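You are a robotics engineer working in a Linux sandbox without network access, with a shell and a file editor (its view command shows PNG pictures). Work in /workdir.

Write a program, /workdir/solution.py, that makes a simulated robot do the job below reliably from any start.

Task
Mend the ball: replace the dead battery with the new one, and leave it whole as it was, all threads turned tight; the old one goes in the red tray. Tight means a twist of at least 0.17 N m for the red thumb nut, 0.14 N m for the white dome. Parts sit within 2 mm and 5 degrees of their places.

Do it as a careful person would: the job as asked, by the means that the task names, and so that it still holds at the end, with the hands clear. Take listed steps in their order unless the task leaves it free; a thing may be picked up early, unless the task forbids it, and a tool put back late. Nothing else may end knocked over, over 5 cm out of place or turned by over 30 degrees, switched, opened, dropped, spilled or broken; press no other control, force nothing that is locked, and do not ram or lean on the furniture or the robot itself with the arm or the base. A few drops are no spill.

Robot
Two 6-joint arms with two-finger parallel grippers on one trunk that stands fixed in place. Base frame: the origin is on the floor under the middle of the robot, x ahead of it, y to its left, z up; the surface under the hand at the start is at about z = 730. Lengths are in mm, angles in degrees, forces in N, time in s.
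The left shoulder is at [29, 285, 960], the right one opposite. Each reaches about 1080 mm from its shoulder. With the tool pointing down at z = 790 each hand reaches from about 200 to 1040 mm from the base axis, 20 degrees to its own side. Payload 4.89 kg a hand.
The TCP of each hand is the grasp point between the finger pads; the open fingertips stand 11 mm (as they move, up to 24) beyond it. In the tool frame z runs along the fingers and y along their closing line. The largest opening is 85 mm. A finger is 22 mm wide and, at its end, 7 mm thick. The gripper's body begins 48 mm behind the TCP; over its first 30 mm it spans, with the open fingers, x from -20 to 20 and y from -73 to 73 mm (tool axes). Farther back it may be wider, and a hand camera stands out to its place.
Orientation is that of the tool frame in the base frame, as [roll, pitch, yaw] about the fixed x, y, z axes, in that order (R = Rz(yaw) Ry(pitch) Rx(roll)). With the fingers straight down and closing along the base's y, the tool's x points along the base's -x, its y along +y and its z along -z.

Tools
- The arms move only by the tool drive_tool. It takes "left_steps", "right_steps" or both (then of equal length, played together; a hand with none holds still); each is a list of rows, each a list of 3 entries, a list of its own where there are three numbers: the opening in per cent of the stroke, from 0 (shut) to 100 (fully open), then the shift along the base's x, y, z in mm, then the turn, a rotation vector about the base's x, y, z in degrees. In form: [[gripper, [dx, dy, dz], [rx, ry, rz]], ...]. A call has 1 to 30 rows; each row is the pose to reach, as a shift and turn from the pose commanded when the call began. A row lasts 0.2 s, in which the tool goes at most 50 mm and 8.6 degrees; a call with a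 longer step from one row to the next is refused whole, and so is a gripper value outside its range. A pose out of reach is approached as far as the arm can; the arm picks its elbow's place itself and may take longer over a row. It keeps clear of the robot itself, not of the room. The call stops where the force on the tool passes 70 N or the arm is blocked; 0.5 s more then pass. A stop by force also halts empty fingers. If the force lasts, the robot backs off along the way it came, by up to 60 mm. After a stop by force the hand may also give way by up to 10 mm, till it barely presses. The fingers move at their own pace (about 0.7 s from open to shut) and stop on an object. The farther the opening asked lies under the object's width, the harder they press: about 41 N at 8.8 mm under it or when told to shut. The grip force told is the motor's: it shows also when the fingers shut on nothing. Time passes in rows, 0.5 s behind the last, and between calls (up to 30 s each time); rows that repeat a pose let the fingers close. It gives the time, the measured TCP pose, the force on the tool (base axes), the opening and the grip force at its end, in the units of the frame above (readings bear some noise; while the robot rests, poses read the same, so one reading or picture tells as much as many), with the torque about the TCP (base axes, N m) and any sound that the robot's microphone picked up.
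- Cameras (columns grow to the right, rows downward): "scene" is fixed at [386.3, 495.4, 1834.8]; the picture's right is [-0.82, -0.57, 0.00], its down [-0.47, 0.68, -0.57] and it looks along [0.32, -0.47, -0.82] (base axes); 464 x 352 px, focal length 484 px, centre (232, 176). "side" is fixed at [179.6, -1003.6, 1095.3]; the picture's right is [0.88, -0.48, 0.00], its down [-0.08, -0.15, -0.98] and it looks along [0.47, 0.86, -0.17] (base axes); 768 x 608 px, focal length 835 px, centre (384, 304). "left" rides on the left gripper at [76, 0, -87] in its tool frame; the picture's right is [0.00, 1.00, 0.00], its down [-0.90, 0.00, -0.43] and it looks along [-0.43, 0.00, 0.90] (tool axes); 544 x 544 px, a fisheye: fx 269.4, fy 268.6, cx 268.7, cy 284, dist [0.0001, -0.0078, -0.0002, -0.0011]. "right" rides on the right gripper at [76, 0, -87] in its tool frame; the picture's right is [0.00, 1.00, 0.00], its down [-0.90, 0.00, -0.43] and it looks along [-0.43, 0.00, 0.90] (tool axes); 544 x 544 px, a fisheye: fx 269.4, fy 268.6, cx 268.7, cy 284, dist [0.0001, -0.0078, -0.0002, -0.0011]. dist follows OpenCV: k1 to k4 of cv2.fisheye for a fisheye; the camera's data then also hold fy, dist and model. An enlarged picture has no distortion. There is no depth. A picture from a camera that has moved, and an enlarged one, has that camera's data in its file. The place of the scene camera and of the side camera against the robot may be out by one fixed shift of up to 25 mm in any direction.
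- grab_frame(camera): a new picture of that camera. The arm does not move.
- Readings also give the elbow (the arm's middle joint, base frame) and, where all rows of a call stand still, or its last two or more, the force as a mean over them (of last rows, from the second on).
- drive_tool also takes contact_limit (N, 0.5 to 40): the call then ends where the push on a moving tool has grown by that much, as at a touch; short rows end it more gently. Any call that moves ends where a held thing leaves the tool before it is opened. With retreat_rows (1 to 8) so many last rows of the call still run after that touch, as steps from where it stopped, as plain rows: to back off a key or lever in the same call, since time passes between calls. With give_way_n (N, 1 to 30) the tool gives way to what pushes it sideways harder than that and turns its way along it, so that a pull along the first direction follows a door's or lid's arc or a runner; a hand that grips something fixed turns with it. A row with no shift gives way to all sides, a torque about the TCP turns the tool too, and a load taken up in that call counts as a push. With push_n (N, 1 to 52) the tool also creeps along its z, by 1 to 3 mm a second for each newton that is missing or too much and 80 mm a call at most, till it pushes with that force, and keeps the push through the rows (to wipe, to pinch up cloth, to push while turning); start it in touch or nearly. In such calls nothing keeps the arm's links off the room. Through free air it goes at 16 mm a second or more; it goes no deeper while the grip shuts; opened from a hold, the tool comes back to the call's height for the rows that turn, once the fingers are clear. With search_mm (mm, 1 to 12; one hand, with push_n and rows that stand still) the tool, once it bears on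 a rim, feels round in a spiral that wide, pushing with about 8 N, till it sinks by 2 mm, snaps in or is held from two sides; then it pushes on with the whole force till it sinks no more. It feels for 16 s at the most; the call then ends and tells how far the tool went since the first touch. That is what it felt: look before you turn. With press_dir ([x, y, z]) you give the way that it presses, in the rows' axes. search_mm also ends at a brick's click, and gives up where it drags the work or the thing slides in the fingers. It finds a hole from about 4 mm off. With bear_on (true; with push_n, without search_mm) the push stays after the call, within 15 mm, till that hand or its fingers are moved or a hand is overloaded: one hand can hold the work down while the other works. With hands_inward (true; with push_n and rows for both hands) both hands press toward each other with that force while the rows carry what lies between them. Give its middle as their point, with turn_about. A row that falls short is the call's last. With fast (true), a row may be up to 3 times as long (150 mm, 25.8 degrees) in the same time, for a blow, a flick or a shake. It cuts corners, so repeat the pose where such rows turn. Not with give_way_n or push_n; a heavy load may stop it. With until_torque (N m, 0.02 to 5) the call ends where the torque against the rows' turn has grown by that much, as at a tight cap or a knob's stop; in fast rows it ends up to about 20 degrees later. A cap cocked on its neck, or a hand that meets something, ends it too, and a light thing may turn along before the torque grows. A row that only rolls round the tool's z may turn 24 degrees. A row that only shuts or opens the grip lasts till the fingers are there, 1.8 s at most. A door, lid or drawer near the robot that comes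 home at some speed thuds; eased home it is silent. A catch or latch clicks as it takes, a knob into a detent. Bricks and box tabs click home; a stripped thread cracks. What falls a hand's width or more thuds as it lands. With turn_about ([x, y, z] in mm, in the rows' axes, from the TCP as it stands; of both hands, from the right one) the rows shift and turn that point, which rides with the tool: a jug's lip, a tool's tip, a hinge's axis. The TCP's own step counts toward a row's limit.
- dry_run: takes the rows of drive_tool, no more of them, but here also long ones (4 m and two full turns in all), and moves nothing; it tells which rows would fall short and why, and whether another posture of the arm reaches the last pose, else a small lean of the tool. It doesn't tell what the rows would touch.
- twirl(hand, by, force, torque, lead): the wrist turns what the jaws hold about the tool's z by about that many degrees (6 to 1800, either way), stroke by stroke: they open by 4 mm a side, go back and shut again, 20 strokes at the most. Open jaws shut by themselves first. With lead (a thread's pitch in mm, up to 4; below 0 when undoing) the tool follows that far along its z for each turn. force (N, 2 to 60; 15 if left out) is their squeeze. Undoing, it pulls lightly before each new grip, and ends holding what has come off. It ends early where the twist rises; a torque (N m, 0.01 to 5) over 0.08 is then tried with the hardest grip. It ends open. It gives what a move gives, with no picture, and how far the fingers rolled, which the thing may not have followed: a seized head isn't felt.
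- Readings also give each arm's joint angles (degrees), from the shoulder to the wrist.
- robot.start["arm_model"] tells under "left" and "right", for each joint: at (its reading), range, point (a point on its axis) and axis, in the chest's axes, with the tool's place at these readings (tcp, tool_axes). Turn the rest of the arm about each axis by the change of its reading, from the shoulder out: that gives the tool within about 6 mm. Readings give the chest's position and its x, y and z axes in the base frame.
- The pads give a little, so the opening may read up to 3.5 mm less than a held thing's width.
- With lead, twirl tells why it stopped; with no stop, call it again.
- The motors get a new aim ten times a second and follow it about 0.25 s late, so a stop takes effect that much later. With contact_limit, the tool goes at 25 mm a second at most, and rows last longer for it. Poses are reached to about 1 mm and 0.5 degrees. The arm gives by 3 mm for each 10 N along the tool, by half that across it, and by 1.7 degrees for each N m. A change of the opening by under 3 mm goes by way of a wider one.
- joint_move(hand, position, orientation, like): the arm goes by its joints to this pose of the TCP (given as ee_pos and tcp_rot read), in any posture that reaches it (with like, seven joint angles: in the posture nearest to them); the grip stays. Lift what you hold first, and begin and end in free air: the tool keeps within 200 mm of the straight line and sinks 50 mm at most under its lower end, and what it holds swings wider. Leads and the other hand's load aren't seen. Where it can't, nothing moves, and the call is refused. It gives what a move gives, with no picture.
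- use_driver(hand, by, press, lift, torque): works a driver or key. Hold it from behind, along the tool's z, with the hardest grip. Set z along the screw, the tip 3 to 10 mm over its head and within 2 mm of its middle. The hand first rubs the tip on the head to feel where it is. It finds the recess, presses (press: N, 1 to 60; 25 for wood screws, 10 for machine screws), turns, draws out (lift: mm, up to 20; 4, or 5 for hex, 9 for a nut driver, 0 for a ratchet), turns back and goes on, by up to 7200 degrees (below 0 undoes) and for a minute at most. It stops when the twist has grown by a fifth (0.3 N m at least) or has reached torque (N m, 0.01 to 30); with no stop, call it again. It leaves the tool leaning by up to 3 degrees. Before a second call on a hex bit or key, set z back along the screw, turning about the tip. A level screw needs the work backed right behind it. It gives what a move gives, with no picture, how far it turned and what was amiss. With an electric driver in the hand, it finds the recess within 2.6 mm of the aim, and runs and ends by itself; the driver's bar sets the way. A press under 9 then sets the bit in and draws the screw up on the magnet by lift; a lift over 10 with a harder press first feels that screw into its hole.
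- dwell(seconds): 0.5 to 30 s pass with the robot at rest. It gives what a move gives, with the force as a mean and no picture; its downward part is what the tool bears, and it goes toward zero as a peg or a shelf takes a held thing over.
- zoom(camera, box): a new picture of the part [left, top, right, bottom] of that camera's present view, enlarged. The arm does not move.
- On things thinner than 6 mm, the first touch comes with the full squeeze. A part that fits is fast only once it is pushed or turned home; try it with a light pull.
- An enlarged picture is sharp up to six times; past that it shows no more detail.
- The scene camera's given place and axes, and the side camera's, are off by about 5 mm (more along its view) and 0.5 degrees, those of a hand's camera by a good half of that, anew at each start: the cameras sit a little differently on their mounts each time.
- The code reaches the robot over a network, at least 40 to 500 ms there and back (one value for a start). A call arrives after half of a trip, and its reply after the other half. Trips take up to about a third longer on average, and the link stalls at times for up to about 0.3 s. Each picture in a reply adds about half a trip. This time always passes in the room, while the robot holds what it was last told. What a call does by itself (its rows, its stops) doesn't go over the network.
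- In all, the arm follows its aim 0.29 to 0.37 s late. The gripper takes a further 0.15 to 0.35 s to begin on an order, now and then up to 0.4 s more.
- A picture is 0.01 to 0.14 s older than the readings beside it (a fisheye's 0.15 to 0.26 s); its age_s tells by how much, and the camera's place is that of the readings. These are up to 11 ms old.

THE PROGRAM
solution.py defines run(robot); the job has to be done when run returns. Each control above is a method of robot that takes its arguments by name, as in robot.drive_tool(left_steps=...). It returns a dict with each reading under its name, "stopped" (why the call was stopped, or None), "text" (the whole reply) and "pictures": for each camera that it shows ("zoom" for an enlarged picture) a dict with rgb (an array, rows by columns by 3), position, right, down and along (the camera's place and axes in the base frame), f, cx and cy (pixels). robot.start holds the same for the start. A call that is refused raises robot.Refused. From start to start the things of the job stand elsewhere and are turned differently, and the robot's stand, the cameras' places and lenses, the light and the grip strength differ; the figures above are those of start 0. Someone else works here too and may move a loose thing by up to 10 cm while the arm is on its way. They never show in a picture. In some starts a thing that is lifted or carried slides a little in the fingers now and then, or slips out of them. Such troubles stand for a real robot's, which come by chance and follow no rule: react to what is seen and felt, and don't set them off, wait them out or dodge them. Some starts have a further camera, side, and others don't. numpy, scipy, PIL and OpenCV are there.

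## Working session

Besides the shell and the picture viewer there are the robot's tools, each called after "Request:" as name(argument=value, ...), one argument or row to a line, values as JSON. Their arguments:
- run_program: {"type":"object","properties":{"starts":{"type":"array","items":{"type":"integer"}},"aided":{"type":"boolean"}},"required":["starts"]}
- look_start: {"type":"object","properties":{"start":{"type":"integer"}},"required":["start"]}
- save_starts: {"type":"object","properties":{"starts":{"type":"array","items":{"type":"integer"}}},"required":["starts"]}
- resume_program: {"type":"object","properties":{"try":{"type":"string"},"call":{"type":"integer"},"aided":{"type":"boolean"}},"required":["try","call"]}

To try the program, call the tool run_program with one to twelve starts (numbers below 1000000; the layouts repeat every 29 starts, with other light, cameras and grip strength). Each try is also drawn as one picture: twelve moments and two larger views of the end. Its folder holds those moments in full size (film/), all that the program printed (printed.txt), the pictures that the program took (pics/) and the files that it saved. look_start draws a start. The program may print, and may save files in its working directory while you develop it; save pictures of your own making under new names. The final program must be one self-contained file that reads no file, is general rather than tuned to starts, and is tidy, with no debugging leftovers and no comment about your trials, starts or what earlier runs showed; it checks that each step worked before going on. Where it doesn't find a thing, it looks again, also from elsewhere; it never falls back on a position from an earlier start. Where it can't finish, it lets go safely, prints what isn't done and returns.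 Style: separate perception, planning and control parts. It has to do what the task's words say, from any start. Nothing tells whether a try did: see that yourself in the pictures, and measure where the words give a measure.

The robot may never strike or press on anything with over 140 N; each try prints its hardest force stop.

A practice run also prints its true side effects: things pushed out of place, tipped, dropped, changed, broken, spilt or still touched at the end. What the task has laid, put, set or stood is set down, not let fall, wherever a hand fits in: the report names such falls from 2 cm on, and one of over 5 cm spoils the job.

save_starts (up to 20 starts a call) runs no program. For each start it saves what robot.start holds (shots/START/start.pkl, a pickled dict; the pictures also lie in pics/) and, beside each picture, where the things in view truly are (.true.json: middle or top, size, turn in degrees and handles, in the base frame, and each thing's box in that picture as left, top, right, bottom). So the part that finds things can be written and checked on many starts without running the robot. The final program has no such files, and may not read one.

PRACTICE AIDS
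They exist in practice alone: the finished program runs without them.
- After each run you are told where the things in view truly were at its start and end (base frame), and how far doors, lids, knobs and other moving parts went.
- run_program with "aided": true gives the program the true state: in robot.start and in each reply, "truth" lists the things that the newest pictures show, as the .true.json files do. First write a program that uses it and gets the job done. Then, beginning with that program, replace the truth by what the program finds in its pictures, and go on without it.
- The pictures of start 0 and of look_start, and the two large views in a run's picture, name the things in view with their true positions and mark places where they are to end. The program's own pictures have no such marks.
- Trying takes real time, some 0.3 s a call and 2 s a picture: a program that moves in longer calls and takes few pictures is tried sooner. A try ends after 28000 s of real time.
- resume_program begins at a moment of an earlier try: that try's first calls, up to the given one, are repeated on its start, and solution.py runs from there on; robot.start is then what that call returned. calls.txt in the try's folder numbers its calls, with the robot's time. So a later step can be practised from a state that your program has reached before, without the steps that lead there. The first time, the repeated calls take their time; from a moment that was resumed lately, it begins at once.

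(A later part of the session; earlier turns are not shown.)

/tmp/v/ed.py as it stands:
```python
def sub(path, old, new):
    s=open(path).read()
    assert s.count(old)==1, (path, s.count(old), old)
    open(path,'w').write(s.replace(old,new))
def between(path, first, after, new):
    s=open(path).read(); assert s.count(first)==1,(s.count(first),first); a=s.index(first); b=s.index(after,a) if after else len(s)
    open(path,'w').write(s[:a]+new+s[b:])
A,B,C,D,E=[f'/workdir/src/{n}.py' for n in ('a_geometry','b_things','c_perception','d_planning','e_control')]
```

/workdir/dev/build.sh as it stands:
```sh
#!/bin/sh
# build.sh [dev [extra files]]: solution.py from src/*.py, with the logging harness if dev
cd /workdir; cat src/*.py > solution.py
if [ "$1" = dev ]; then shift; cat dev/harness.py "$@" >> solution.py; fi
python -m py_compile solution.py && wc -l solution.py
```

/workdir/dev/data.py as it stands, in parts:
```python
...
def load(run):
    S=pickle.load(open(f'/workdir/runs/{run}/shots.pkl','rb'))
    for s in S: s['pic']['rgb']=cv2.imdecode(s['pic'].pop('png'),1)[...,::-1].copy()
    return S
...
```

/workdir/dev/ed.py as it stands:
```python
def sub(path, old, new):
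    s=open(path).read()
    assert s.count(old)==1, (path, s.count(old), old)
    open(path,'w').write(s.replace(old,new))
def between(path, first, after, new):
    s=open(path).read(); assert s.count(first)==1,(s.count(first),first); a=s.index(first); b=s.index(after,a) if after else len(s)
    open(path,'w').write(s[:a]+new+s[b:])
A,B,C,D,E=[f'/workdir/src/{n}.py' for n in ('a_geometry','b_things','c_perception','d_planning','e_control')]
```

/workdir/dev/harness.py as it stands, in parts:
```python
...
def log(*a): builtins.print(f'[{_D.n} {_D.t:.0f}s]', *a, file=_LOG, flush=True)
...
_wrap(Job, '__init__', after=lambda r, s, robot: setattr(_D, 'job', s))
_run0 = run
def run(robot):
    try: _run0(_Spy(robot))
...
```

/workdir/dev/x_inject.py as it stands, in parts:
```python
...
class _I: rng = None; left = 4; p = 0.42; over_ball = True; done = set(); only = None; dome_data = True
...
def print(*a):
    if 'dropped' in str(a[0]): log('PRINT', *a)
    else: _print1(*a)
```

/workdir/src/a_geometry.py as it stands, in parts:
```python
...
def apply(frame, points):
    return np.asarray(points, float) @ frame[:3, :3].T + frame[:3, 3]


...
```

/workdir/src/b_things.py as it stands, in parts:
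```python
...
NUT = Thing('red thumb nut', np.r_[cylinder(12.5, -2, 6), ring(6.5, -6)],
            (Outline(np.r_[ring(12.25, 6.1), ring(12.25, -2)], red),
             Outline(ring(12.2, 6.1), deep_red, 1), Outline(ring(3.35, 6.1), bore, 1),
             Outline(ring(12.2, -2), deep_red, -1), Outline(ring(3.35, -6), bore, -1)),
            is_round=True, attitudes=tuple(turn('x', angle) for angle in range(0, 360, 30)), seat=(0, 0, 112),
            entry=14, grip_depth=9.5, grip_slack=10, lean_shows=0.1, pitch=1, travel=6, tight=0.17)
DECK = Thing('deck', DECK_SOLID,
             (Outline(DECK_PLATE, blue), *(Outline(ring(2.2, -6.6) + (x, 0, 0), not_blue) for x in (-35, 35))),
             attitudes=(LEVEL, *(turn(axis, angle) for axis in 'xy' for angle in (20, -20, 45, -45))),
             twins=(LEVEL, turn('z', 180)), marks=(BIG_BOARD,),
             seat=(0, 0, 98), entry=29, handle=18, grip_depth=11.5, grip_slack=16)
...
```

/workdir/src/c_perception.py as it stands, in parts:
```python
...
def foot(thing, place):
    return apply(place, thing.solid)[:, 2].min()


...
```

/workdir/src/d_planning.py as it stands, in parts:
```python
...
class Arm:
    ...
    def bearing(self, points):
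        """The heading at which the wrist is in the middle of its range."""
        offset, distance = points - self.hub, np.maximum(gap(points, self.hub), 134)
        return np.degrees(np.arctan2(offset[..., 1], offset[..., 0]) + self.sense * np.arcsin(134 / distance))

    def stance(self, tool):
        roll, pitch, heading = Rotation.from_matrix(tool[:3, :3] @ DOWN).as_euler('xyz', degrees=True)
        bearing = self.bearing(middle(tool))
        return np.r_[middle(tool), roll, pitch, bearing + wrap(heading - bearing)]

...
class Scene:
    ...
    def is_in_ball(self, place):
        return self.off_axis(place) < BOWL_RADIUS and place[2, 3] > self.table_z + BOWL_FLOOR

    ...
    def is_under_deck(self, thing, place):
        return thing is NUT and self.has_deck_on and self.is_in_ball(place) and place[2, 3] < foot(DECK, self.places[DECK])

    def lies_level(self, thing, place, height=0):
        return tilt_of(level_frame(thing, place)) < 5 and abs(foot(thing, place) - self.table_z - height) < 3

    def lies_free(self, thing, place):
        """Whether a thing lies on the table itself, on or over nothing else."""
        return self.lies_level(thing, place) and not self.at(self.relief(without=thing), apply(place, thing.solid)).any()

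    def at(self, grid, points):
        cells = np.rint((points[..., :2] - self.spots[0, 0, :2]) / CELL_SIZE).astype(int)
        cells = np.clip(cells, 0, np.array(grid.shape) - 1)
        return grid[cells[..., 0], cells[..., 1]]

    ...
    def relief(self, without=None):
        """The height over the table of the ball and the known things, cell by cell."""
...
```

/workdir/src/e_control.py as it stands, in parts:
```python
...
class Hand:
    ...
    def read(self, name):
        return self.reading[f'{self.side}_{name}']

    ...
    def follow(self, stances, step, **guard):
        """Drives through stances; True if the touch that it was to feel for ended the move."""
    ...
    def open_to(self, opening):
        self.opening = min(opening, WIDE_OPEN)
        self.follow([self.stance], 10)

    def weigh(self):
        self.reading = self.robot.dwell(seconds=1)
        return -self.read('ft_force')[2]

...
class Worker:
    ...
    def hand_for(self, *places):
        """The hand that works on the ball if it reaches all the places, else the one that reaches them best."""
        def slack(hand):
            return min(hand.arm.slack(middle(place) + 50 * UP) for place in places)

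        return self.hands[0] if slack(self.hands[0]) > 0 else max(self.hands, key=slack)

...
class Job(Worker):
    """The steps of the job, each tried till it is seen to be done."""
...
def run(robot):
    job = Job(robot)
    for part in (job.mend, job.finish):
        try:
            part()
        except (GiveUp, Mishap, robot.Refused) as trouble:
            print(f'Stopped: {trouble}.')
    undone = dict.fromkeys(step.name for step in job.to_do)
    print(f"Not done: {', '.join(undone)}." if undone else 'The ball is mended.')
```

```bash
cd /workdir && python - <<'E'
exec(open('/workdir/dev/ed.py').read())
sub(D,"""        return thing is NUT and self.has_deck_on and self.is_in_ball(place) and place[2, 3] < foot(DECK, self.places[DECK])
""","""        return (thing is NUT and self.has_deck_on and self.is_in_ball(place)
                and place[2, 3] < foot(DECK, self.places[DECK]))
""")
sub(D,"""        return self.lies_level(thing, place) and not self.at(self.relief(without=thing), apply(place, thing.solid)).any()
""","""        beneath = self.at(self.relief(without=thing), apply(place, thing.solid))
        return self.lies_level(thing, place) and not beneath.any()
""")
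sub(E,"""        except (GiveUp, Mishap, robot.Refused) as trouble:
""","""        except Exception as trouble:        # whatever ends the work, the hands still let go and move clear
""")
# the harness should still show tracebacks of unforeseen errors
s=open('/workdir/dev/harness.py').read()
if '_traced' not in s:
    s=s.replace("_run0 = run\n","""def _traced(name):
    f = getattr(Job, name)
    def g(s):
        try: f(s)
        except (GiveUp, Mishap): raise
        except Exception: print(traceback.format_exc()); raise
    setattr(Job, name, g)
_traced('mend'); _traced('finish')
_run0 = run
""")
    open('/workdir/dev/harness.py','w').write(s)
E
cat > dev/x_probe2.py <<'E'

# ---- experiment: the twist that undoes a tightened thread; then tighten again
_tig = Job.tighten
def _probe_torque(s, thing, place):
    _tig(s, thing, place)
    if getattr(s, 'probed' + thing.name, False): return
    setattr(s, 'probed' + thing.name, True)
    hand = s.hand_for(place); opening = hand.opening
    st = hand.stance.copy(); st[5] = hand.arm.bearing(st[:3]); hand.follow([st], 5)
    hand.weigh(); m0 = hand.read('moment')[2]
    hand.open_to(0); h0 = hand.stance[5]; ms = []
    for k in range(1, 29):
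        st = hand.stance.copy(); st[5] = h0 + 0.5 * k
        hand.follow([st], 5); hand.weigh(); ms.append(round(hand.read('moment')[2] - m0, 2))
    log('TORQUE', thing.name, ms)
    hand.open_to(opening)
    s.tightened.discard(thing)
Job.tighten = _probe_torque
_I.over_ball = False; _I.dome_data = False; _I.p = 0.3
E
dev/build.sh dev dev/x_inject.py dev/x_probe2.py; awk 'length>120' src/*.py
```

```text
1669 solution.py
```

Request:
run_program(
  starts=[112,113,114,115,116,117,118,119],
  aided=true,
)

```text
start 112: the program ran to its end; ended at 1531 s after 497 calls; force stops 0; side effects: none; picture: runs/033_start112/film.png
truly, at the start (base frame, mm): new battery middle [769.0, 138.0, 744.0], turned 52.0 degrees; white dome middle [871.0, 90.0, 836.0], turned -90.0 degrees; ball scrap top [871.0, -90.0, 734.0], turned -90.0 degrees; blue blade fuse middle [660.0, -318.0, 749.0], turned 0.0 degrees; grey terminal plug middle [712.0, -318.0, 748.0], turned -90.0 degrees; green terminal plug middle [658.0, -372.0, 748.0], turned -90.0 degrees; plug-in relay middle [768.0, -318.0, 752.0], turned 0.0 degrees; round buzzer middle [714.0, -372.0, 749.0], turned -90.0 degrees
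truly, at the end (base frame, mm): new battery middle [843.0, 89.0, 805.0], turned -89.0 degrees; red thumb nut middle [871.0, 90.0, 842.0], turned -160.0 degrees; white dome middle [871.0, 90.0, 836.0], turned -84.0 degrees; dead battery middle [870.0, -90.0, 748.0], turned 90.0 degrees; ball scrap top [871.0, -90.0, 734.0], turned -90.0 degrees; green terminal plug middle [658.0, -372.0, 748.0], turned -90.0 degrees; blue blade fuse middle [660.0, -318.0, 749.0], turned 0.0 degrees; round buzzer middle [714.0, -372.0, 749.0], turned -90.0 degrees; blue plug middle [701.0, 469.0, 736.0], turned 90.0 degrees; grey terminal plug middle [712.0, -318.0, 748.0], turned -90.0 degrees; yellow plug middle [746.0, 459.0, 736.0], turned 90.0 degrees; red blade fuse middle [768.0, -372.0, 749.0], turned 0.0 degrees; kitting plate middle [741.0, -345.0, 738.0], turned -90.0 degrees; plug-in relay middle [768.0, -318.0, 752.0], turned 0.0 degrees; grey plug middle [791.0, 474.0, 736.0], turned -90.0 degrees; radio controller middle [823.0, -345.0, 747.0], turned -90.0 degrees
The ball is mended.

start 113: the program ran to its end; ended at 1279 s after 419 calls; force stops 0; side effects: ball dome on the floor; picture: runs/033_start113/film.png
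truly, at the start (base frame, mm): new battery middle [712.0, 145.0, 744.0], turned -130.0 degrees; white dome middle [821.0, -10.0, 836.0], turned -90.0 degrees; ball scrap top [821.0, -190.0, 734.0], turned -90.0 degrees; blue plug middle [651.0, 369.0, 736.0], turned 90.0 degrees; yellow plug middle [696.0, 359.0, 736.0], turned 90.0 degrees; grey plug middle [741.0, 374.0, 736.0], turned -90.0 degrees; ball robot middle [821.0, -10.0, 790.0], turned -90.0 degrees; blue blade fuse middle [610.0, -418.0, 749.0], turned 0.0 degrees; green plug middle [786.0, 363.0, 736.0], turned 90.0 degrees; grey terminal plug middle [662.0, -418.0, 748.0], turned -90.0 degrees; plug-in relay middle [718.0, -418.0, 752.0], turned 0.0 degrees; green terminal plug middle [608.0, -472.0, 748.0], turned -90.0 degrees; round buzzer middle [664.0, -472.0, 749.0], turned -90.0 degrees; kitting plate middle [691.0, -445.0, 738.0], turned -90.0 degrees; red blade fuse middle [718.0, -472.0, 749.0], turned 0.0 degrees
truly, at the end (base frame, mm): new battery middle [793.0, -11.0, 805.0], turned -88.0 degrees; electronics deck middle [821.0, -10.0, 828.0], turned -88.0 degrees; red thumb nut middle [821.0, -10.0, 842.0], turned -67.0 degrees; white dome middle [4.0, -381.0, 36.0], turned 37.0 degrees; dead battery middle [821.0, -191.0, 748.0], turned -90.0 degrees; ball scrap top [822.0, -190.0, 734.0], turned -90.0 degrees; blue blade fuse middle [610.0, -418.0, 749.0], turned 0.0 degrees; green terminal plug middle [608.0, -472.0, 748.0], turned -90.0 degrees; grey terminal plug middle [662.0, -418.0, 748.0], turned -90.0 degrees; round buzzer middle [664.0, -472.0, 749.0], turned -90.0 degrees; blue plug middle [651.0, 369.0, 736.0], turned 90.0 degrees; plug-in relay middle [718.0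, -418.0, 752.0], turned 0.0 degrees; kitting plate middle [691.0, -445.0, 738.0], turned -90.0 degrees; red blade fuse middle [718.0, -472.0, 749.0], turned 0.0 degrees; yellow plug middle [696.0, 359.0, 736.0], turned 90.0 degrees; grey plug middle [741.0, 374.0, 736.0], turned -90.0 degrees
Stopped: the white dome is nowhere to be seen.
Not done: fit the white dome, see that the dead battery lies in the tray.

start 114: the program ran to its end; ended at 1431 s after 479 calls; force stops 0; side effects: none; picture: runs/033_start114/film.png
truly, at the start (base frame, mm): new battery middle [734.0, 162.0, 744.0], turned 86.0 degrees; white dome middle [771.0, -10.0, 836.0], turned -90.0 degrees; ball scrap top [771.0, -190.0, 734.0], turned -90.0 degrees; red tray middle [771.0, -190.0, 744.0], turned -90.0 degrees; blue blade fuse middle [560.0, -418.0, 749.0], turned 0.0 degrees; grey terminal plug middle [612.0, -418.0, 748.0], turned -90.0 degrees; ball robot middle [771.0, -10.0, 790.0], turned -90.0 degrees; plug-in relay middle [668.0, -418.0, 752.0], turned 0.0 degrees; blue plug middle [601.0, 369.0, 736.0], turned 90.0 degrees; yellow plug middle [646.0, 359.0, 736.0], turned 90.0 degrees; green terminal plug middle [558.0, -472.0, 748.0], turned -90.0 degrees; round buzzer middle [614.0, -472.0, 749.0], turned -90.0 degrees; kitting plate middle [641.0, -445.0, 738.0], turned -90.0 degrees; red blade fuse middle [668.0, -472.0, 749.0], turned 0.0 degrees; radio controller middle [723.0, -445.0, 747.0], turned -90.0 degrees; grey plug middle [691.0, 374.0, 736.0], turned -90.0 degrees
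truly, at the end (base frame, mm): new battery middle [743.0, -11.0, 805.0], turned -89.0 degrees; white dome middle [771.0, -10.0, 836.0], turned 72.0 degrees; dead battery middle [771.0, -190.0, 748.0], turned -90.0 degrees; ball scrap top [771.0, -190.0, 734.0], turned -90.0 degrees; blue blade fuse middle [560.0, -418.0, 749.0], turned 0.0 degrees; green terminal plug middle [558.0, -472.0, 748.0], turned -90.0 degrees; grey terminal plug middle [612.0, -418.0, 748.0], turned -90.0 degrees; round buzzer middle [614.0, -472.0, 749.0], turned -90.0 degrees; blue plug middle [601.0, 369.0, 736.0], turned 90.0 degrees; plug-in relay middle [668.0, -418.0, 752.0], turned 0.0 degrees; red blade fuse middle [668.0, -472.0, 749.0], turned 0.0 degrees; kitting plate middle [641.0, -445.0, 738.0], turned -90.0 degrees; yellow plug middle [646.0, 359.0, 736.0], turned 90.0 degrees; grey plug middle [691.0, 374.0, 736.0], turned -90.0 degrees; radio controller middle [723.0, -445.0, 747.0], turned -90.0 degrees; green plug middle [736.0, 363.0, 736.0], turned 90.0 degrees
Trying again: the red thumb nut slipped out.
The ball is mended.

start 115: the program ran to its end; ended at 1629 s after 552 calls; force stops 0; side effects: none; picture: runs/033_start115/film.png
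truly, at the start (base frame, mm): new battery middle [868.0, 274.0, 744.0], turned -151.0 degrees; white dome middle [821.0, 90.0, 836.0], turned -90.0 degrees; ball scrap top [821.0, -90.0, 734.0], turned -90.0 degrees; blue blade fuse middle [610.0, -318.0, 749.0], turned 0.0 degrees; blue plug middle [651.0, 469.0, 736.0], turned 90.0 degrees; grey terminal plug middle [662.0, -318.0, 748.0], turned -90.0 degrees; green terminal plug middle [608.0, -372.0, 748.0], turned -90.0 degrees; yellow plug middle [696.0, 459.0, 736.0], turned 90.0 degrees; round buzzer middle [664.0, -372.0, 749.0], turned -90.0 degrees; plug-in relay middle [718.0, -318.0, 752.0], turned 0.0 degrees; grey plug middle [741.0, 474.0, 736.0], turned -90.0 degrees; kitting plate middle [691.0, -345.0, 738.0], turned -90.0 degrees; green plug middle [786.0, 463.0, 736.0], turned 90.0 degrees; red blade fuse middle [718.0, -372.0, 749.0], turned 0.0 degrees; radio controller middle [773.0, -345.0, 747.0], turned -90.0 degrees
truly, at the end (base frame, mm): new battery middle [793.0, 89.0, 805.0], turned -88.0 degrees; red thumb nut middle [821.0, 90.0, 842.0], turned -171.0 degrees; white dome middle [821.0, 90.0, 836.0], turned -94.0 degrees; dead battery middle [821.0, -90.0, 748.0], turned 90.0 degrees; ball scrap top [821.0, -90.0, 734.0], turned -90.0 degrees; green terminal plug middle [608.0, -372.0, 748.0], turned -90.0 degrees; blue blade fuse middle [610.0, -318.0, 749.0], turned 0.0 degrees; round buzzer middle [664.0, -372.0, 749.0], turned -90.0 degrees; blue plug middle [651.0, 469.0, 736.0], turned 90.0 degrees; grey terminal plug middle [662.0, -318.0, 748.0], turned -90.0 degrees; yellow plug middle [696.0, 459.0, 736.0], turned 90.0 degrees; red blade fuse middle [718.0,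 -372.0, 749.0], turned 0.0 degrees; kitting plate middle [691.0, -345.0, 738.0], turned -90.0 degrees; plug-in relay middle [718.0, -318.0, 752.0], turned 0.0 degrees; grey plug middle [741.0, 474.0, 736.0], turned -90.0 degrees; radio controller middle [773.0, -345.0, 747.0], turned -90.0 degrees
Trying again: the red thumb nut slipped out.
Trying again: stopped in row 1 (left hand): the held thing left the tool; the commanded pose is now the measured one.
The ball is mended.

start 116: the program ran to its end; ended at 1578 s after 531 calls; force stops 0; side effects: none; picture: runs/033_start116/film.png
truly, at the start (base frame, mm): new battery middle [765.0, 148.0, 744.0], turned 143.0 degrees; white dome middle [821.0, -10.0, 836.0], turned -90.0 degrees; ball scrap top [821.0, -190.0, 734.0], turned -90.0 degrees; yellow plug middle [696.0, 359.0, 736.0], turned 90.0 degrees; blue plug middle [651.0, 369.0, 736.0], turned 90.0 degrees; grey plug middle [741.0, 374.0, 736.0], turned -90.0 degrees; green plug middle [786.0, 363.0, 736.0], turned 90.0 degrees; blue blade fuse middle [610.0, -418.0, 749.0], turned 0.0 degrees; grey terminal plug middle [663.0, -418.0, 748.0], turned -90.0 degrees; plug-in relay middle [718.0, -418.0, 752.0], turned 0.0 degrees; green terminal plug middle [609.0, -472.0, 748.0], turned -90.0 degrees; round buzzer middle [664.0, -472.0, 749.0], turned -90.0 degrees; red blade fuse middle [718.0, -472.0, 749.0], turned 0.0 degrees; kitting plate middle [691.0, -445.0, 738.0], turned -90.0 degrees; radio controller middle [773.0, -445.0, 747.0], turned -90.0 degrees; red tray middle [821.0, -190.0, 744.0], turned -90.0 degrees
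truly, at the end (base frame, mm): new battery middle [793.0, -11.0, 805.0], turned -89.0 degrees; white dome middle [821.0, -10.0, 836.0], turned -92.0 degrees; dead battery middle [821.0, -190.0, 748.0], turned -90.0 degrees; ball scrap top [822.0, -190.0, 734.0], turned -90.0 degrees; blue blade fuse middle [610.0, -418.0, 749.0], turned 0.0 degrees; green terminal plug middle [609.0, -472.0, 748.0], turned -90.0 degrees; grey terminal plug middle [663.0, -418.0, 748.0], turned -90.0 degrees; round buzzer middle [664.0, -472.0, 749.0], turned -90.0 degrees; blue plug middle [651.0, 369.0, 736.0], turned 90.0 degrees; plug-in relay middle [718.0, -418.0, 752.0], turned 0.0 degrees; kitting plate middle [691.0, -445.0, 738.0], turned -90.0 degrees; yellow plug middle [696.0, 359.0, 736.0], turned 90.0 degrees; red blade fuse middle [718.0, -472.0, 749.0], turned 0.0 degrees; grey plug middle [741.0, 374.0, 736.0], turned -90.0 degrees; radio controller middle [773.0, -445.0, 747.0], turned -90.0 degrees; green plug middle [786.0, 363.0, 736.0], turned 90.0 degrees
The ball is mended.

start 117: the program ran to its end; ended at 1380 s after 472 calls; force stops 0; side effects: none; picture: runs/033_start117/film.png
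truly, at the start (base frame, mm): new battery middle [696.0, 229.0, 744.0], turned 46.0 degrees; white dome middle [771.0, 40.0, 836.0], turned -90.0 degrees; ball scrap top [771.0, -140.0, 734.0], turned -90.0 degrees; blue plug middle [601.0, 419.0, 736.0], turned 90.0 degrees; yellow plug middle [646.0, 409.0, 736.0], turned 90.0 degrees; grey plug middle [691.0, 424.0, 736.0], turned -90.0 degrees; blue blade fuse middle [560.0, -368.0, 749.0], turned 0.0 degrees; green plug middle [736.0, 413.0, 736.0], turned 90.0 degrees; grey terminal plug middle [612.0, -368.0, 748.0], turned -90.0 degrees; green terminal plug middle [558.0, -422.0, 748.0], turned -90.0 degrees; plug-in relay middle [668.0, -368.0, 752.0], turned 0.0 degrees; round buzzer middle [614.0, -422.0, 749.0], turned -90.0 degrees; kitting plate middle [641.0, -395.0, 738.0], turned -90.0 degrees; red blade fuse middle [668.0, -422.0, 749.0], turned 0.0 degrees; ball robot middle [771.0, 40.0, 790.0], turned -90.0 degrees; radio controller middle [723.0, -395.0, 747.0], turned -90.0 degrees
truly, at the end (base frame, mm): new battery middle [743.0, 39.0, 805.0], turned -88.0 degrees; electronics deck middle [771.0, 40.0, 828.0], turned -88.0 degrees; red thumb nut middle [771.0, 40.0, 842.0], turned -122.0 degrees; white dome middle [771.0, 40.0, 836.0], turned -14.0 degrees; dead battery middle [771.0, -141.0, 748.0], turned 90.0 degrees; ball scrap top [771.0, -140.0, 734.0], turned -90.0 degrees; green terminal plug middle [558.0, -422.0, 748.0], turned -90.0 degrees; blue blade fuse middle [560.0, -368.0, 749.0], turned 0.0 degrees; round buzzer middle [614.0, -422.0, 749.0], turned -90.0 degrees; grey terminal plug middle [612.0, -368.0, 748.0], turned -90.0 degrees; blue plug middle [601.0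, 419.0, 736.0], turned 90.0 degrees; red blade fuse middle [668.0, -422.0, 749.0], turned 0.0 degrees; plug-in relay middle [668.0, -368.0, 752.0], turned 0.0 degrees; yellow plug middle [646.0, 409.0, 736.0], turned 90.0 degrees; kitting plate middle [641.0, -395.0, 738.0], turned -90.0 degrees; grey plug middle [691.0, 424.0, 736.0], turned -90.0 degrees
The ball is mended.

start 118: the program ran to its end; ended at 1528 s after 454 calls; force stops 0; side effects: none; picture: runs/033_start118/film.png
truly, at the start (base frame, mm): new battery middle [794.0, 203.0, 744.0], turned -165.0 degrees; white dome middle [821.0, -10.0, 836.0], turned -90.0 degrees; ball scrap top [821.0, -190.0, 734.0], turned -90.0 degrees; plug-in relay middle [718.0, -418.0, 752.0], turned 0.0 degrees; grey terminal plug middle [663.0, -418.0, 748.0], turned -90.0 degrees; blue blade fuse middle [610.0, -418.0, 749.0], turned 0.0 degrees; round buzzer middle [664.0, -472.0, 749.0], turned -90.0 degrees; red blade fuse middle [718.0, -472.0, 749.0], turned 0.0 degrees; green terminal plug middle [609.0, -472.0, 748.0], turned -90.0 degrees; kitting plate middle [691.0, -445.0, 738.0], turned -90.0 degrees; radio controller middle [773.0, -445.0, 747.0], turned -90.0 degrees; blue plug middle [651.0, 369.0, 736.0], turned 90.0 degrees; yellow plug middle [696.0, 359.0, 736.0], turned 90.0 degrees; red tray middle [821.0, -190.0, 744.0], turned -90.0 degrees; grey plug middle [741.0, 374.0, 736.0], turned -90.0 degrees; green plug middle [786.0, 363.0, 736.0], turned 90.0 degrees
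truly, at the end (base frame, mm): new battery middle [793.0, -11.0, 805.0], turned -88.0 degrees; white dome middle [821.0, -10.0, 836.0], turned -89.0 degrees; dead battery middle [821.0, -190.0, 748.0], turned -90.0 degrees; ball scrap top [821.0, -190.0, 734.0], turned -90.0 degrees; blue blade fuse middle [610.0, -418.0, 749.0], turned 0.0 degrees; green terminal plug middle [609.0, -472.0, 748.0], turned -90.0 degrees; grey terminal plug middle [663.0, -418.0, 748.0], turned -90.0 degrees; round buzzer middle [664.0, -472.0, 749.0], turned -90.0 degrees; blue plug middle [651.0, 369.0, 736.0], turned 90.0 degrees; plug-in relay middle [718.0, -418.0, 752.0], turned 0.0 degrees; kitting plate middle [691.0, -445.0, 738.0], turned -90.0 degrees; red blade fuse middle [718.0, -472.0, 749.0], turned 0.0 degrees; yellow plug middle [696.0, 359.0, 736.0], turned 90.0 degrees; grey plug middle [741.0, 374.0, 736.0], turned -90.0 degrees; radio controller middle [773.0, -445.0, 747.0], turned -90.0 degrees; green plug middle [786.0, 363.0, 736.0], turned 90.0 degrees
The ball is mended.

start 119: the program ran to its end; ended at 1646 s after 568 calls; force stops 0; side effects: none; picture: runs/033_start119/film.png
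truly, at the start (base frame, mm): new battery middle [779.0, 314.0, 744.0], turned 168.0 degrees; white dome middle [821.0, 90.0, 836.0], turned -90.0 degrees; ball scrap top [821.0, -90.0, 734.0], turned -90.0 degrees; blue blade fuse middle [610.0, -318.0, 749.0], turned 0.0 degrees; grey terminal plug middle [662.0, -318.0, 748.0], turned -90.0 degrees; green terminal plug middle [608.0, -372.0, 748.0], turned -90.0 degrees; plug-in relay middle [718.0, -318.0, 752.0], turned 0.0 degrees; round buzzer middle [664.0, -372.0, 749.0], turned -90.0 degrees; blue plug middle [651.0, 469.0, 736.0], turned 90.0 degrees; kitting plate middle [691.0, -345.0, 738.0], turned -90.0 degrees; yellow plug middle [696.0, 459.0, 736.0], turned 90.0 degrees; red blade fuse middle [718.0, -372.0, 749.0], turned 0.0 degrees; grey plug middle [741.0, 474.0, 736.0], turned -90.0 degrees; radio controller middle [773.0, -345.0, 747.0], turned -90.0 degrees
truly, at the end (base frame, mm): new battery middle [793.0, 90.0, 805.0], turned -88.0 degrees; electronics deck middle [821.0, 90.0, 828.0], turned -88.0 degrees; red thumb nut middle [821.0, 90.0, 842.0], turned -135.0 degrees; white dome middle [821.0, 90.0, 836.0], turned 66.0 degrees; dead battery middle [822.0, -90.0, 748.0], turned 90.0 degrees; ball scrap top [821.0, -91.0, 734.0], turned -90.0 degrees; green terminal plug middle [608.0, -372.0, 748.0], turned -90.0 degrees; blue blade fuse middle [610.0, -318.0, 749.0], turned 0.0 degrees; round buzzer middle [664.0, -372.0, 749.0], turned -90.0 degrees; blue plug middle [651.0, 469.0, 736.0], turned 90.0 degrees; grey terminal plug middle [662.0, -318.0, 748.0], turned -90.0 degrees; red blade fuse middle [718.0, -372.0, 749.0], turned 0.0 degrees; yellow plug middle [696.0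, 459.0, 736.0], turned 90.0 degrees; kitting plate middle [691.0, -345.0, 738.0], turned -90.0 degrees; plug-in relay middle [718.0, -318.0, 752.0], turned 0.0 degrees; grey plug middle [741.0, 474.0, 736.0], turned -90.0 degrees
Trying again: the deck slipped out.
Trying again: stopped in row 1 (left hand): the held thing left the tool; the commanded pose is now the measured one.
The ball is mended.
```

```bash
cd /workdir; grep -h "TORQUE" runs/033_*/log.txt | cut -c1-230; echo; for s in 112 113 114 115 116 117 118 119; do echo "== $s"; grep "INJECT\|PRINT\|MOVED\|STOP" runs/033_start$s/log.txt | grep -v "come off its thread\|rose to the torque" | cut -c1-170; done
```

```text
[356 1176s] TORQUE red thumb nut [-0.04, -0.04, -0.05, -0.02, -0.14, -0.06, -0.01, -0.02, -0.04, -0.09, -0.06, -0.04, -0.07, -0.05, 0.0, -0.05, -0.04, -0.06, -0.01, -0.02, -0.04, -0.02, -0.01, -0.04, 0.0, -0.02, -0.04, 0.0]
[465 1437s] TORQUE white dome [-0.26, -0.25, -0.28, -0.23, -0.25, -0.26, -0.25, -0.27, -0.29, -0.25, -0.26, -0.27, -0.25, -0.24, -0.22, -0.22, -0.22, -0.23, -0.22, -0.21, -0.23, -0.22, -0.19, -0.2, -0.21, -0.17, -0.15, -0.2]
[356 1112s] TORQUE red thumb nut [-0.03, -0.03, -0.06, -0.1, -0.07, -0.04, -0.05, -0.04, -0.04, -0.04, -0.08, -0.06, -0.03, -0.07, -0.05, -0.05, -0.02, -0.03, -0.04, -0.06, -0.06, -0.05, -0.05, -0.09, -0.03, 0.01, -0.04, -0.06]
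[326 1074s] TORQUE red thumb nut [-0.06, -0.04, -0.05, -0.07, -0.03, -0.02, 0.01, -0.04, -0.06, -0.05, -0.06, -0.05, 0.01, -0.02, -0.08, -0.06, -0.07, -0.04, -0.05, -0.03, -0.08, 0.01, -0.01, -0.03, -0.05, -0.04, -0.03, -0.03]
[451 1353s] TORQUE white dome [-0.17, -0.18, -0.2, -0.2, -0.22, -0.23, -0.18, -0.17, -0.2, -0.21, -0.11, -0.16, -0.16, -0.17, -0.14, -0.1, -0.16, -0.17, -0.15, -0.17, -0.14, -0.14, -0.12, -0.1, -0.15, -0.1, -0.13, -0.11]
[414 1291s] TORQUE red thumb nut [-0.09, -0.09, -0.09, -0.1, -0.08, -0.08, -0.11, -0.08, -0.09, -0.07, -0.06, -0.1, -0.08, -0.11, -0.07, -0.08, -0.05, -0.07, -0.03, -0.05, -0.1, -0.06, -0.05, -0.06, -0.08, -0.08, -0.09, -0.09]
[523 1544s] TORQUE white dome [-0.17, -0.16, -0.17, -0.17, -0.13, -0.17, -0.18, -0.18, -0.15, -0.18, -0.16, -0.14, -0.14, -0.15, -0.16, -0.14, -0.12, -0.13, -0.15, -0.12, -0.11, -0.09, -0.13, -0.09, -0.1, -0.12, -0.11, -0.12]
[393 1246s] TORQUE red thumb nut [0.03, 0.01, 0.03, 0.05, 0.02, 0.0, 0.04, 0.04, 0.01, 0.04, 0.02, -0.01, 0.0, 0.01, 0.01, -0.05, -0.02, -0.04, -0.06, -0.03, -0.03, -0.03, -0.06, -0.06, -0.04, -0.05, -0.06, -0.03]
[502 1499s] TORQUE white dome [-0.19, -0.24, -0.26, -0.24, -0.25, -0.23, -0.2, -0.26, -0.21, -0.23, -0.24, -0.26, -0.25, -0.25, -0.21, -0.22, -0.23, -0.19, -0.23, -0.22, -0.18, -0.18, -0.2, -0.19, -0.17, -0.21, -0.17, -0.18]
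[333 1061s] TORQUE red thumb nut [0.02, 0.0, 0.0, 0.05, 0.01, 0.05, 0.05, 0.06, 0.03, 0.06, 0.04, 0.09, 0.04, 0.06, 0.04, 0.01, -0.04, 0.0, -0.02, -0.03, -0.02, -0.01, 0.0, -0.05, -0.07, -0.03, 0.01, -0.03]
[442 1300s] TORQUE white dome [-0.26, -0.23, -0.25, -0.24, -0.24, -0.24, -0.22, -0.24, -0.26, -0.2, -0.22, -0.22, -0.21, -0.26, -0.23, -0.23, -0.25, -0.17, -0.2, -0.16, -0.21, -0.18, -0.18, -0.18, -0.19, -0.16, -0.16, -0.16]
[316 1170s] TORQUE red thumb nut [0.01, 0.02, -0.03, 0.04, 0.01, 0.06, 0.08, 0.06, 0.02, 0.07, 0.09, 0.14, 0.02, 0.0, 0.0, 0.06, 0.01, 0.05, 0.01, 0.01, 0.04, -0.03, -0.02, -0.06, -0.01, -0.01, 0.0, -0.03]
[425 1443s] TORQUE white dome [-0.22, -0.24, -0.22, -0.23, -0.26, -0.21, -0.21, -0.24, -0.25, -0.21, -0.24, -0.21, -0.2, -0.22, -0.18, -0.22, -0.19, -0.16, -0.16, -0.16, -0.18, -0.14, -0.17, -0.16, -0.12, -0.17, -0.14, -0.13]
[430 1324s] TORQUE red thumb nut [-0.07, -0.06, -0.07, -0.05, -0.1, -0.09, -0.07, -0.06, -0.04, -0.02, -0.04, -0.06, -0.05, -0.07, -0.08, -0.07, -0.01, -0.05, -0.07, -0.05, -0.05, -0.06, -0.07, -0.08, 0.0, -0.07, -0.05, -0.08]
[539 1566s] TORQUE white dome [-0.18, -0.21, -0.26, -0.22, -0.23, -0.19, -0.21, -0.21, -0.21, -0.21, -0.22, -0.23, -0.22, -0.21, -0.2, -0.19, -0.21, -0.19, -0.18, -0.18, -0.18, -0.16, -0.17, -0.17, -0.15, -0.14, -0.16, -0.15]

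== 112
[136 533s]   MOVED white dome [870.0, 287.0, 767.0] -74.0 -> [958.0, 300.0, 767.0] -74.0 0
[262 844s] INJECT red thumb nut at [-99.6 -97.5  43. ]
[263 846s]   MOVED red thumb nut [763.0, -16.0, 762.0] -100.0 -> [763.0, -16.0, 736.0] -107.0 0
[263 846s] PRINT Trying again: dropped red thumb nut.
[497 1531s] PRINT The ball is mended.
== 113
[99 430s] INJECT red thumb nut at [-118.9   65.1   43. ]
[100 432s]   MOVED red thumb nut [723.0, 47.0, 789.0] -39.0 -> [715.0, 52.0, 736.0] -48.0 0
[100 432s] PRINT Trying again: dropped red thumb nut.
[137 515s]   MOVED white dome [695.0, -149.0, 767.0] -94.0 -> [674.0, -127.0, 767.0] -95.0 0
[207 665s] INJECT deck at [ -66.5 -165.5   94. ]
[208 667s]   MOVED electronics deck [740.0, -208.0, 825.0] -89.0 -> [744.0, -207.0, 752.0] -90.0 23
[208 667s] PRINT Trying again: dropped deck.
[275 822s] INJECT red thumb nut at [  0.   0. 138.]
[276 824s]   MOVED red thumb nut [821.0, -10.0, 864.0] -47.0 -> [821.0, -10.0, 848.0] -36.0 0
[276 824s] PRINT Trying again: dropped red thumb nut.
[389 1196s] INJECT white dome at [-64.8 -50.4 167.3]
[390 1199s]   MOVED white dome [738.0, -75.0, 885.0] -95.0 -> [147.0, -346.0, 50.0] -8.0 124
[390 1199s] PRINT Trying again: dropped white dome.
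[391 1200s]   MOVED white dome [147.0, -346.0, 50.0] -8.0 -> [74.0, -368.0, 36.0] -36.0 130
[392 1204s]   MOVED white dome [74.0, -368.0, 36.0] -36.0 -> [20.0, -337.0, 36.0] -109.0 130
[393 1204s]   MOVED white dome [20.0, -337.0, 36.0] -109.0 -> [15.0, -341.0, 36.0] -111.0 130
[394 1208s]   MOVED white dome [15.0, -341.0, 36.0] -111.0 -> [6.0, -355.0, 36.0] 56.0 130
[396 1208s]   MOVED white dome [6.0, -356.0, 36.0] 55.0 -> [4.0, -381.0, 36.0] 37.0 130
[417 1272s] PRINT Stopped: the white dome is nowhere to be seen.
[419 1279s] PRINT Not done: fit the white dome, see that the dead battery lies in the tray.
== 114
[65 171s] INJECT white dome at [-12.8 -13.8 167. ]
[66 173s]   MOVED white dome [769.0, -9.0, 896.0] 70.0 -> [764.0, -12.0, 839.0] 71.0 5
[66 173s] PRINT Trying again: dropped white dome.
[117 481s]   STOP drive_tool stopped in row 30 (right hand): the held thing left the tool; the commanded pose is now the measured one [[665.3, 100.3, 770.1]]
[117 481s] PRINT Trying again: the red thumb nut slipped out.
[359 1154s] INJECT white dome at [ -93.4 -104.1   88.7]
[360 1156s]   MOVED white dome [661.0, -134.0, 806.0] 72.0 -> [657.0, -129.0, 767.0] 66.0 0
[360 1156s] PRINT Trying again: dropped white dome.
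[479 1431s] PRINT The ball is mended.
== 115
[98 436s] INJECT red thumb nut at [50.3 81.1 77.1]
[99 438s]   MOVED red thumb nut [863.0, 159.0, 820.0] -9.0 -> [817.0, 212.0, 736.0] 177.0 180
[99 438s] PRINT Trying again: dropped red thumb nut.
[233 764s] PRINT Trying again: the red thumb nut slipped out.
[234 765s]   STOP drive_tool stopped in row 1 (left hand): the held thing left the tool; the commanded pose is now the measured one []
[234 765s] PRINT Trying again: stopped in row 1 (left hand): the held thing left the tool; the commanded pose is now the measured one.
[279 867s]   MOVED red thumb nut [654.0, 8.0, 742.0] 157.0 -> [658.0, 7.0, 742.0] 157.0 90
[552 1629s] PRINT The ball is mended.
== 116
[125 500s] INJECT deck at [-105.6  172.9   54.7]
[126 503s]   MOVED electronics deck [725.0, 149.0, 791.0] -69.0 -> [703.0, 154.0, 752.0] -79.0 23
[126 503s]   MOVED red thumb nut [715.0, 101.0, 736.0] -74.0 -> [715.0, 96.0, 736.0] -79.0 0
[126 503s] PRINT Trying again: dropped deck.
[172 612s] INJECT dead battery at [-28.   -0.2 118.9]
[173 614s]   MOVED dead battery [793.0, -11.0, 821.0] -88.0 -> [793.0, -10.0, 805.0] -89.0 0
[173 614s] PRINT Trying again: dropped dead battery.
[232 754s]   MOVED white dome [686.0, -144.0, 767.0] -91.0 -> [665.0, -91.0, 767.0] -91.0 0
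[246 783s] INJECT deck at [ -44.4 -105.7  105.4]
[247 786s]   MOVED electronics deck [770.0, -130.0, 824.0] -91.0 -> [753.0, -121.0, 754.0] -119.0 26
[247 786s] PRINT Trying again: dropped deck.
[531 1578s] PRINT The ball is mended.
== 117
[64 170s] INJECT white dome at [ 11.6 145.5 102.6]
[65 172s]   MOVED white dome [781.0, 166.0, 852.0] 1.0 -> [783.0, 180.0, 767.0] -10.0 0
[65 172s] PRINT Trying again: dropped white dome.
[188 636s]   MOVED new battery [696.0, 229.0, 744.0] 46.0 -> [629.0, 188.0, 744.0] 47.0 0
[472 1380s] PRINT The ball is mended.
== 118
[454 1528s] PRINT The ball is mended.
== 119
[122 512s] INJECT deck at [-76.5 100.2  94. ]
[123 514s]   MOVED electronics deck [753.0, 183.0, 854.0] -88.0 -> [745.0, 209.0, 738.0] -89.0 0
[123 514s] PRINT Trying again: dropped deck.
[142 552s] PRINT Trying again: the deck slipped out.
[143 553s]   STOP drive_tool stopped in row 1 (left hand): the held thing left the tool; the commanded pose is now the measured one []
[143 553s] PRINT Trying again: stopped in row 1 (left hand): the held thing left the tool; the commanded pose is now the measured one.
[185 648s] INJECT dead battery at [-16.7 -76.7 111. ]
[186 650s]   MOVED dead battery [804.0, 26.0, 858.0] -152.0 -> [792.0, 10.0, 744.0] 1.0 180
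[186 650s] PRINT Trying again: dropped dead battery.
[249 800s]   MOVED dead battery [732.0, 240.0, 746.0] 90.0 -> [733.0, 240.0, 744.0] 90.0 180
[336 1002s] INJECT red thumb nut at [  0.9 126.2  47.2]
[337 1004s]   MOVED red thumb nut [824.0, 239.0, 774.0] -72.0 -> [823.0, 227.0, 736.0] -71.0 0
[337 1004s] PRINT Trying again: dropped red thumb nut.
[568 1646s] PRINT The ball is mended.
```

```bash
cd /workdir && for s in 112 114 116 117 118; do echo "== $s"; grep -n "tighten\|twirl\|TORQUE" runs/033_start$s/log.txt | sed -n '/tighten red/,$p' | cut -c1-110; done; echo; grep -h "TORQUE" runs/020*/log.txt | cut -c1-200
python - <<'E'
import pickle
for s in (112,116,117,118):
    d=pickle.load(open(f'/workdir/runs/033_start{s}/dump.pkl','rb'))
    prev=None; out=[]
    for sh in d['shots']:
        t=sh['truth'].get('red thumb nut'); k=sh['truth'].get('electronics deck')
        if t and t['centre'][2]>838:
            cur=(t['centre'][2],t['yaw'],k and k['yaw'])
            if cur!=prev: out.append((sh['call'],)+cur)
            prev=cur
    print(s,out)
E
```

```text
== 112
111:[288 902s] tighten red thumb nut
114:[294 979s]   twirl 1050.0
115:[295 1043s]   twirl 900.0
116:[296 1079s]   STOP twirl the twist at the wrist rose to the torque asked for []
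117:[296 1079s]   twirl 229.0
147:[356 1176s] TORQUE red thumb nut [-0.04, -0.04, -0.05, -0.02, -0.14, -0.06, -0.01, -0.02, -0.04, -0.09, -0
149:[362 1189s] tighten red thumb nut
152:[368 1213s]   STOP twirl the twist at the wrist rose to the torque asked for []
153:[368 1213s]   twirl 9.0
165:[399 1292s] tighten white dome
168:[405 1341s]   STOP twirl the twist at the wrist rose to the torque asked for []
169:[405 1341s]   twirl 358.0
199:[465 1437s] TORQUE white dome [-0.26, -0.25, -0.28, -0.23, -0.25, -0.26, -0.25, -0.27, -0.29, -0.25, -0.26
201:[471 1450s] tighten white dome
204:[477 1473s]   STOP twirl the twist at the wrist rose to the torque asked for []
205:[477 1473s]   twirl 9.0
== 114
95:[258 803s] tighten red thumb nut
98:[264 879s]   twirl 1050.0
99:[265 944s]   twirl 900.0
100:[266 981s]   STOP twirl the twist at the wrist rose to the torque asked for []
101:[266 981s]   twirl 227.0
131:[326 1074s] TORQUE red thumb nut [-0.06, -0.04, -0.05, -0.07, -0.03, -0.02, 0.01, -0.04, -0.06, -0.05, -0.
133:[332 1088s] tighten red thumb nut
136:[338 1111s]   STOP twirl the twist at the wrist rose to the torque asked for []
137:[338 1111s]   twirl 8.0
159:[385 1214s] tighten white dome
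162:[391 1262s]   STOP twirl the twist at the wrist rose to the torque asked for []
163:[391 1262s]   twirl 356.0
193:[451 1353s] TORQUE white dome [-0.17, -0.18, -0.2, -0.2, -0.22, -0.23, -0.18, -0.17, -0.2, -0.21, -0.11, -
195:[457 1367s] tighten white dome
198:[463 1390s]   STOP twirl the twist at the wrist rose to the torque asked for []
199:[463 1390s]   twirl 8.0
== 116
126:[325 978s] tighten red thumb nut
129:[331 1054s]   twirl 1050.0
130:[332 1118s]   twirl 900.0
131:[333 1152s]   STOP twirl the twist at the wrist rose to the torque asked for []
132:[333 1152s]   twirl 204.0
162:[393 1246s] TORQUE red thumb nut [0.03, 0.01, 0.03, 0.05, 0.02, 0.0, 0.04, 0.04, 0.01, 0.04, 0.02, -0.01, 
164:[399 1260s] tighten red thumb nut
167:[405 1283s]   STOP twirl the twist at the wrist rose to the torque asked for []
168:[405 1283s]   twirl 9.0
180:[436 1358s] tighten white dome
183:[442 1405s]   STOP twirl the twist at the wrist rose to the torque asked for []
184:[442 1405s]   twirl 360.0
214:[502 1499s] TORQUE white dome [-0.19, -0.24, -0.26, -0.24, -0.25, -0.23, -0.2, -0.26, -0.21, -0.23, -0.24,
216:[508 1512s] tighten white dome
219:[514 1535s]   STOP twirl the twist at the wrist rose to the torque asked for []
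220:[514 1535s]   twirl 9.0
== 117
96:[265 800s] tighten red thumb nut
99:[271 874s]   twirl 1050.0
100:[272 938s]   twirl 900.0
101:[273 973s]   STOP twirl the twist at the wrist rose to the torque asked for []
102:[273 973s]   twirl 228.0
132:[333 1061s] TORQUE red thumb nut [0.02, 0.0, 0.0, 0.05, 0.01, 0.05, 0.05, 0.06, 0.03, 0.06, 0.04, 0.09, 0.
134:[339 1075s] tighten red thumb nut
137:[345 1098s]   STOP twirl the twist at the wrist rose to the torque asked for []
138:[345 1098s]   twirl 1.0
150:[376 1166s] tighten white dome
153:[382 1212s]   STOP twirl the twist at the wrist rose to the torque asked for []
154:[382 1212s]   twirl 357.0
184:[442 1300s] TORQUE white dome [-0.26, -0.23, -0.25, -0.24, -0.24, -0.24, -0.22, -0.24, -0.26, -0.2, -0.22,
186:[448 1312s] tighten white dome
189:[454 1334s]   STOP twirl the twist at the wrist rose to the torque asked for []
190:[454 1334s]   twirl 14.0
== 118
84:[248 884s] tighten red thumb nut
87:[254 962s]   twirl 1050.0
88:[255 1025s]   twirl 900.0
89:[256 1060s]   STOP twirl the twist at the wrist rose to the torque asked for []
90:[256 1060s]   twirl 228.0
120:[316 1170s] TORQUE red thumb nut [0.01, 0.02, -0.03, 0.04, 0.01, 0.06, 0.08, 0.06, 0.02, 0.07, 0.09, 0.14,
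122:[322 1184s] tighten red thumb nut
125:[328 1210s]   STOP twirl the twist at the wrist rose to the torque asked for []
126:[328 1210s]   twirl 9.0
138:[359 1286s] tighten white dome
141:[365 1335s]   STOP twirl the twist at the wrist rose to the torque asked for []
142:[365 1335s]   twirl 358.0
172:[425 1443s] TORQUE white dome [-0.22, -0.24, -0.22, -0.23, -0.26, -0.21, -0.21, -0.24, -0.25, -0.21, -0.24
174:[431 1457s] tighten white dome
177:[437 1481s]   STOP twirl the twist at the wrist rose to the torque asked for []
178:[437 1481s]   twirl 8.0

[277 944s] TORQUE 0 -0.02 ([821.0, 90.0, 842.0], -119.0, 0) ([821.0, 90.0, 790.0], -89.0, 0)
[280 946s] TORQUE -0.5 heading -0.50 M [0.01, 0.02, 0.01] ([821.0, 90.0, 842.0], -120.0, 0) ([821.0, 90.0, 790.0], -89.0, 0)
[283 949s] TORQUE -1.0 heading -1.00 M [0.01, 0.01, 0.02] ([821.0, 90.0, 842.0], -120.0, 0) ([821.0, 90.0, 790.0], -90.0, 0)
[286 952s] TORQUE -1.5 heading -1.50 M [-0.01, -0.03, 0.04] ([821.0, 90.0, 842.0], -120.0, 0) ([821.0, 90.0, 790.0], -90.0, 0)
[289 955s] TORQUE -2.0 heading -2.00 M [-0.06, 0.02, -0.01] ([821.0, 90.0, 842.0], -121.0, 0) ([821.0, 90.0, 790.0], -90.0, 0)
[292 958s] TORQUE -2.5 heading -2.50 M [0.01, 0.01, 0.04] ([821.0, 90.0, 842.0], -121.0, 0) ([821.0, 90.0, 790.0], -91.0, 0)
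[295 960s] TORQUE -3.0 heading -3.00 M [0.06, 0.03, 0.01] ([821.0, 90.0, 842.0], -122.0, 0) ([821.0, 90.0, 790.0], -91.0, 0)
[298 963s] TORQUE -3.5 heading -3.30 M [0.02, -0.01, 0.11] ([821.0, 90.0, 842.0], -122.0, 0) ([821.0, 90.0, 790.0], -92.0, 0)
[301 966s] TORQUE -4.0 heading -4.00 M [-0.02, -0.03, 0.13] ([821.0, 90.0, 842.0], -123.0, 0) ([821.0, 90.0, 790.0], -92.0, 0)
[339 1076s] TORQUE 0 -0.02 ([821.0, 90.0, 836.0], -68.0, 0) ([821.0, 90.0, 790.0], -89.0, 0)
[342 1078s] TORQUE -0.5 heading -0.50 M [0.03, 0.01, -0.02] ([821.0, 90.0, 836.0], -69.0, 0) ([821.0, 90.0, 790.0], -89.0, 0)
[345 1081s] TORQUE -1.0 heading -1.00 M [0.0, 0.01, -0.02] ([821.0, 90.0, 836.0], -69.0, 0) ([821.0, 90.0, 790.0], -89.0, 0)
[348 1084s] TORQUE -1.5 heading -1.40 M [-0.02, 0.01, 0.01] ([821.0, 90.0, 836.0], -70.0, 0) ([821.0, 90.0, 790.0], -90.0, 0)
[351 1086s] TORQUE -2.0 heading -1.90 M [-0.01, 0.05, -0.03] ([821.0, 90.0, 836.0], -70.0, 0) ([821.0, 90.0, 790.0], -90.0, 0)
[354 1089s] TORQUE -2.5 heading -2.70 M [-0.03, -0.04, 0.0] ([821.0, 90.0, 836.0], -71.0, 0) ([821.0, 90.0, 790.0], -91.0, 0)
[357 1092s] TORQUE -3.0 heading -3.10 M [0.0, 0.02, 0.09] ([821.0, 90.0, 836.0], -71.0, 0) ([821.0, 90.0, 790.0], -92.0, 0)
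[360 1095s] TORQUE -3.5 heading -3.20 M [-0.01, 0.0, 0.23] ([821.0, 90.0, 836.0], -71.0, 0) ([821.0, 90.0, 790.0], -92.0, 0)
[363 1098s] TORQUE -4.0 heading -3.80 M [0.01, 0.02, 0.23] ([821.0, 90.0, 836.0], -72.0, 0) ([821.0, 90.0, 790.0], -92.0, 0)
112 [(78, 842.0, -89.0, -89.0), (98, 868.0, 64.0, -89.0), (280, 869.0, -135.0, -89.0), (286, 848.0, -135.0, -89.0), (360, 842.0, -145.0, -88.0), (372, 842.0, -160.0, -88.0), (469, 842.0, -159.0, -88.0), (481, 842.0, -160.0, -88.0)]
116 [(79, 842.0, -88.0, -88.0), (99, 867.0, 60.0, -89.0), (317, 867.0, -47.0, -89.0), (323, 848.0, -48.0, -89.0), (397, 842.0, -75.0, -89.0), (409, 842.0, -79.0, -89.0)]
117 [(69, 842.0, -89.0, -89.0), (119, 867.0, 61.0, -89.0), (257, 867.0, -88.0, -89.0), (263, 848.0, -87.0, -89.0), (337, 842.0, -112.0, -89.0), (349, 842.0, -122.0, -89.0), (446, 842.0, -122.0, -88.0)]
118 [(81, 842.0, -88.0, -88.0), (101, 867.0, 67.0, -89.0), (240, 868.0, -48.0, -89.0), (246, 848.0, -48.0, -89.0), (320, 842.0, -74.0, -89.0), (332, 842.0, -80.0, -89.0)]
```

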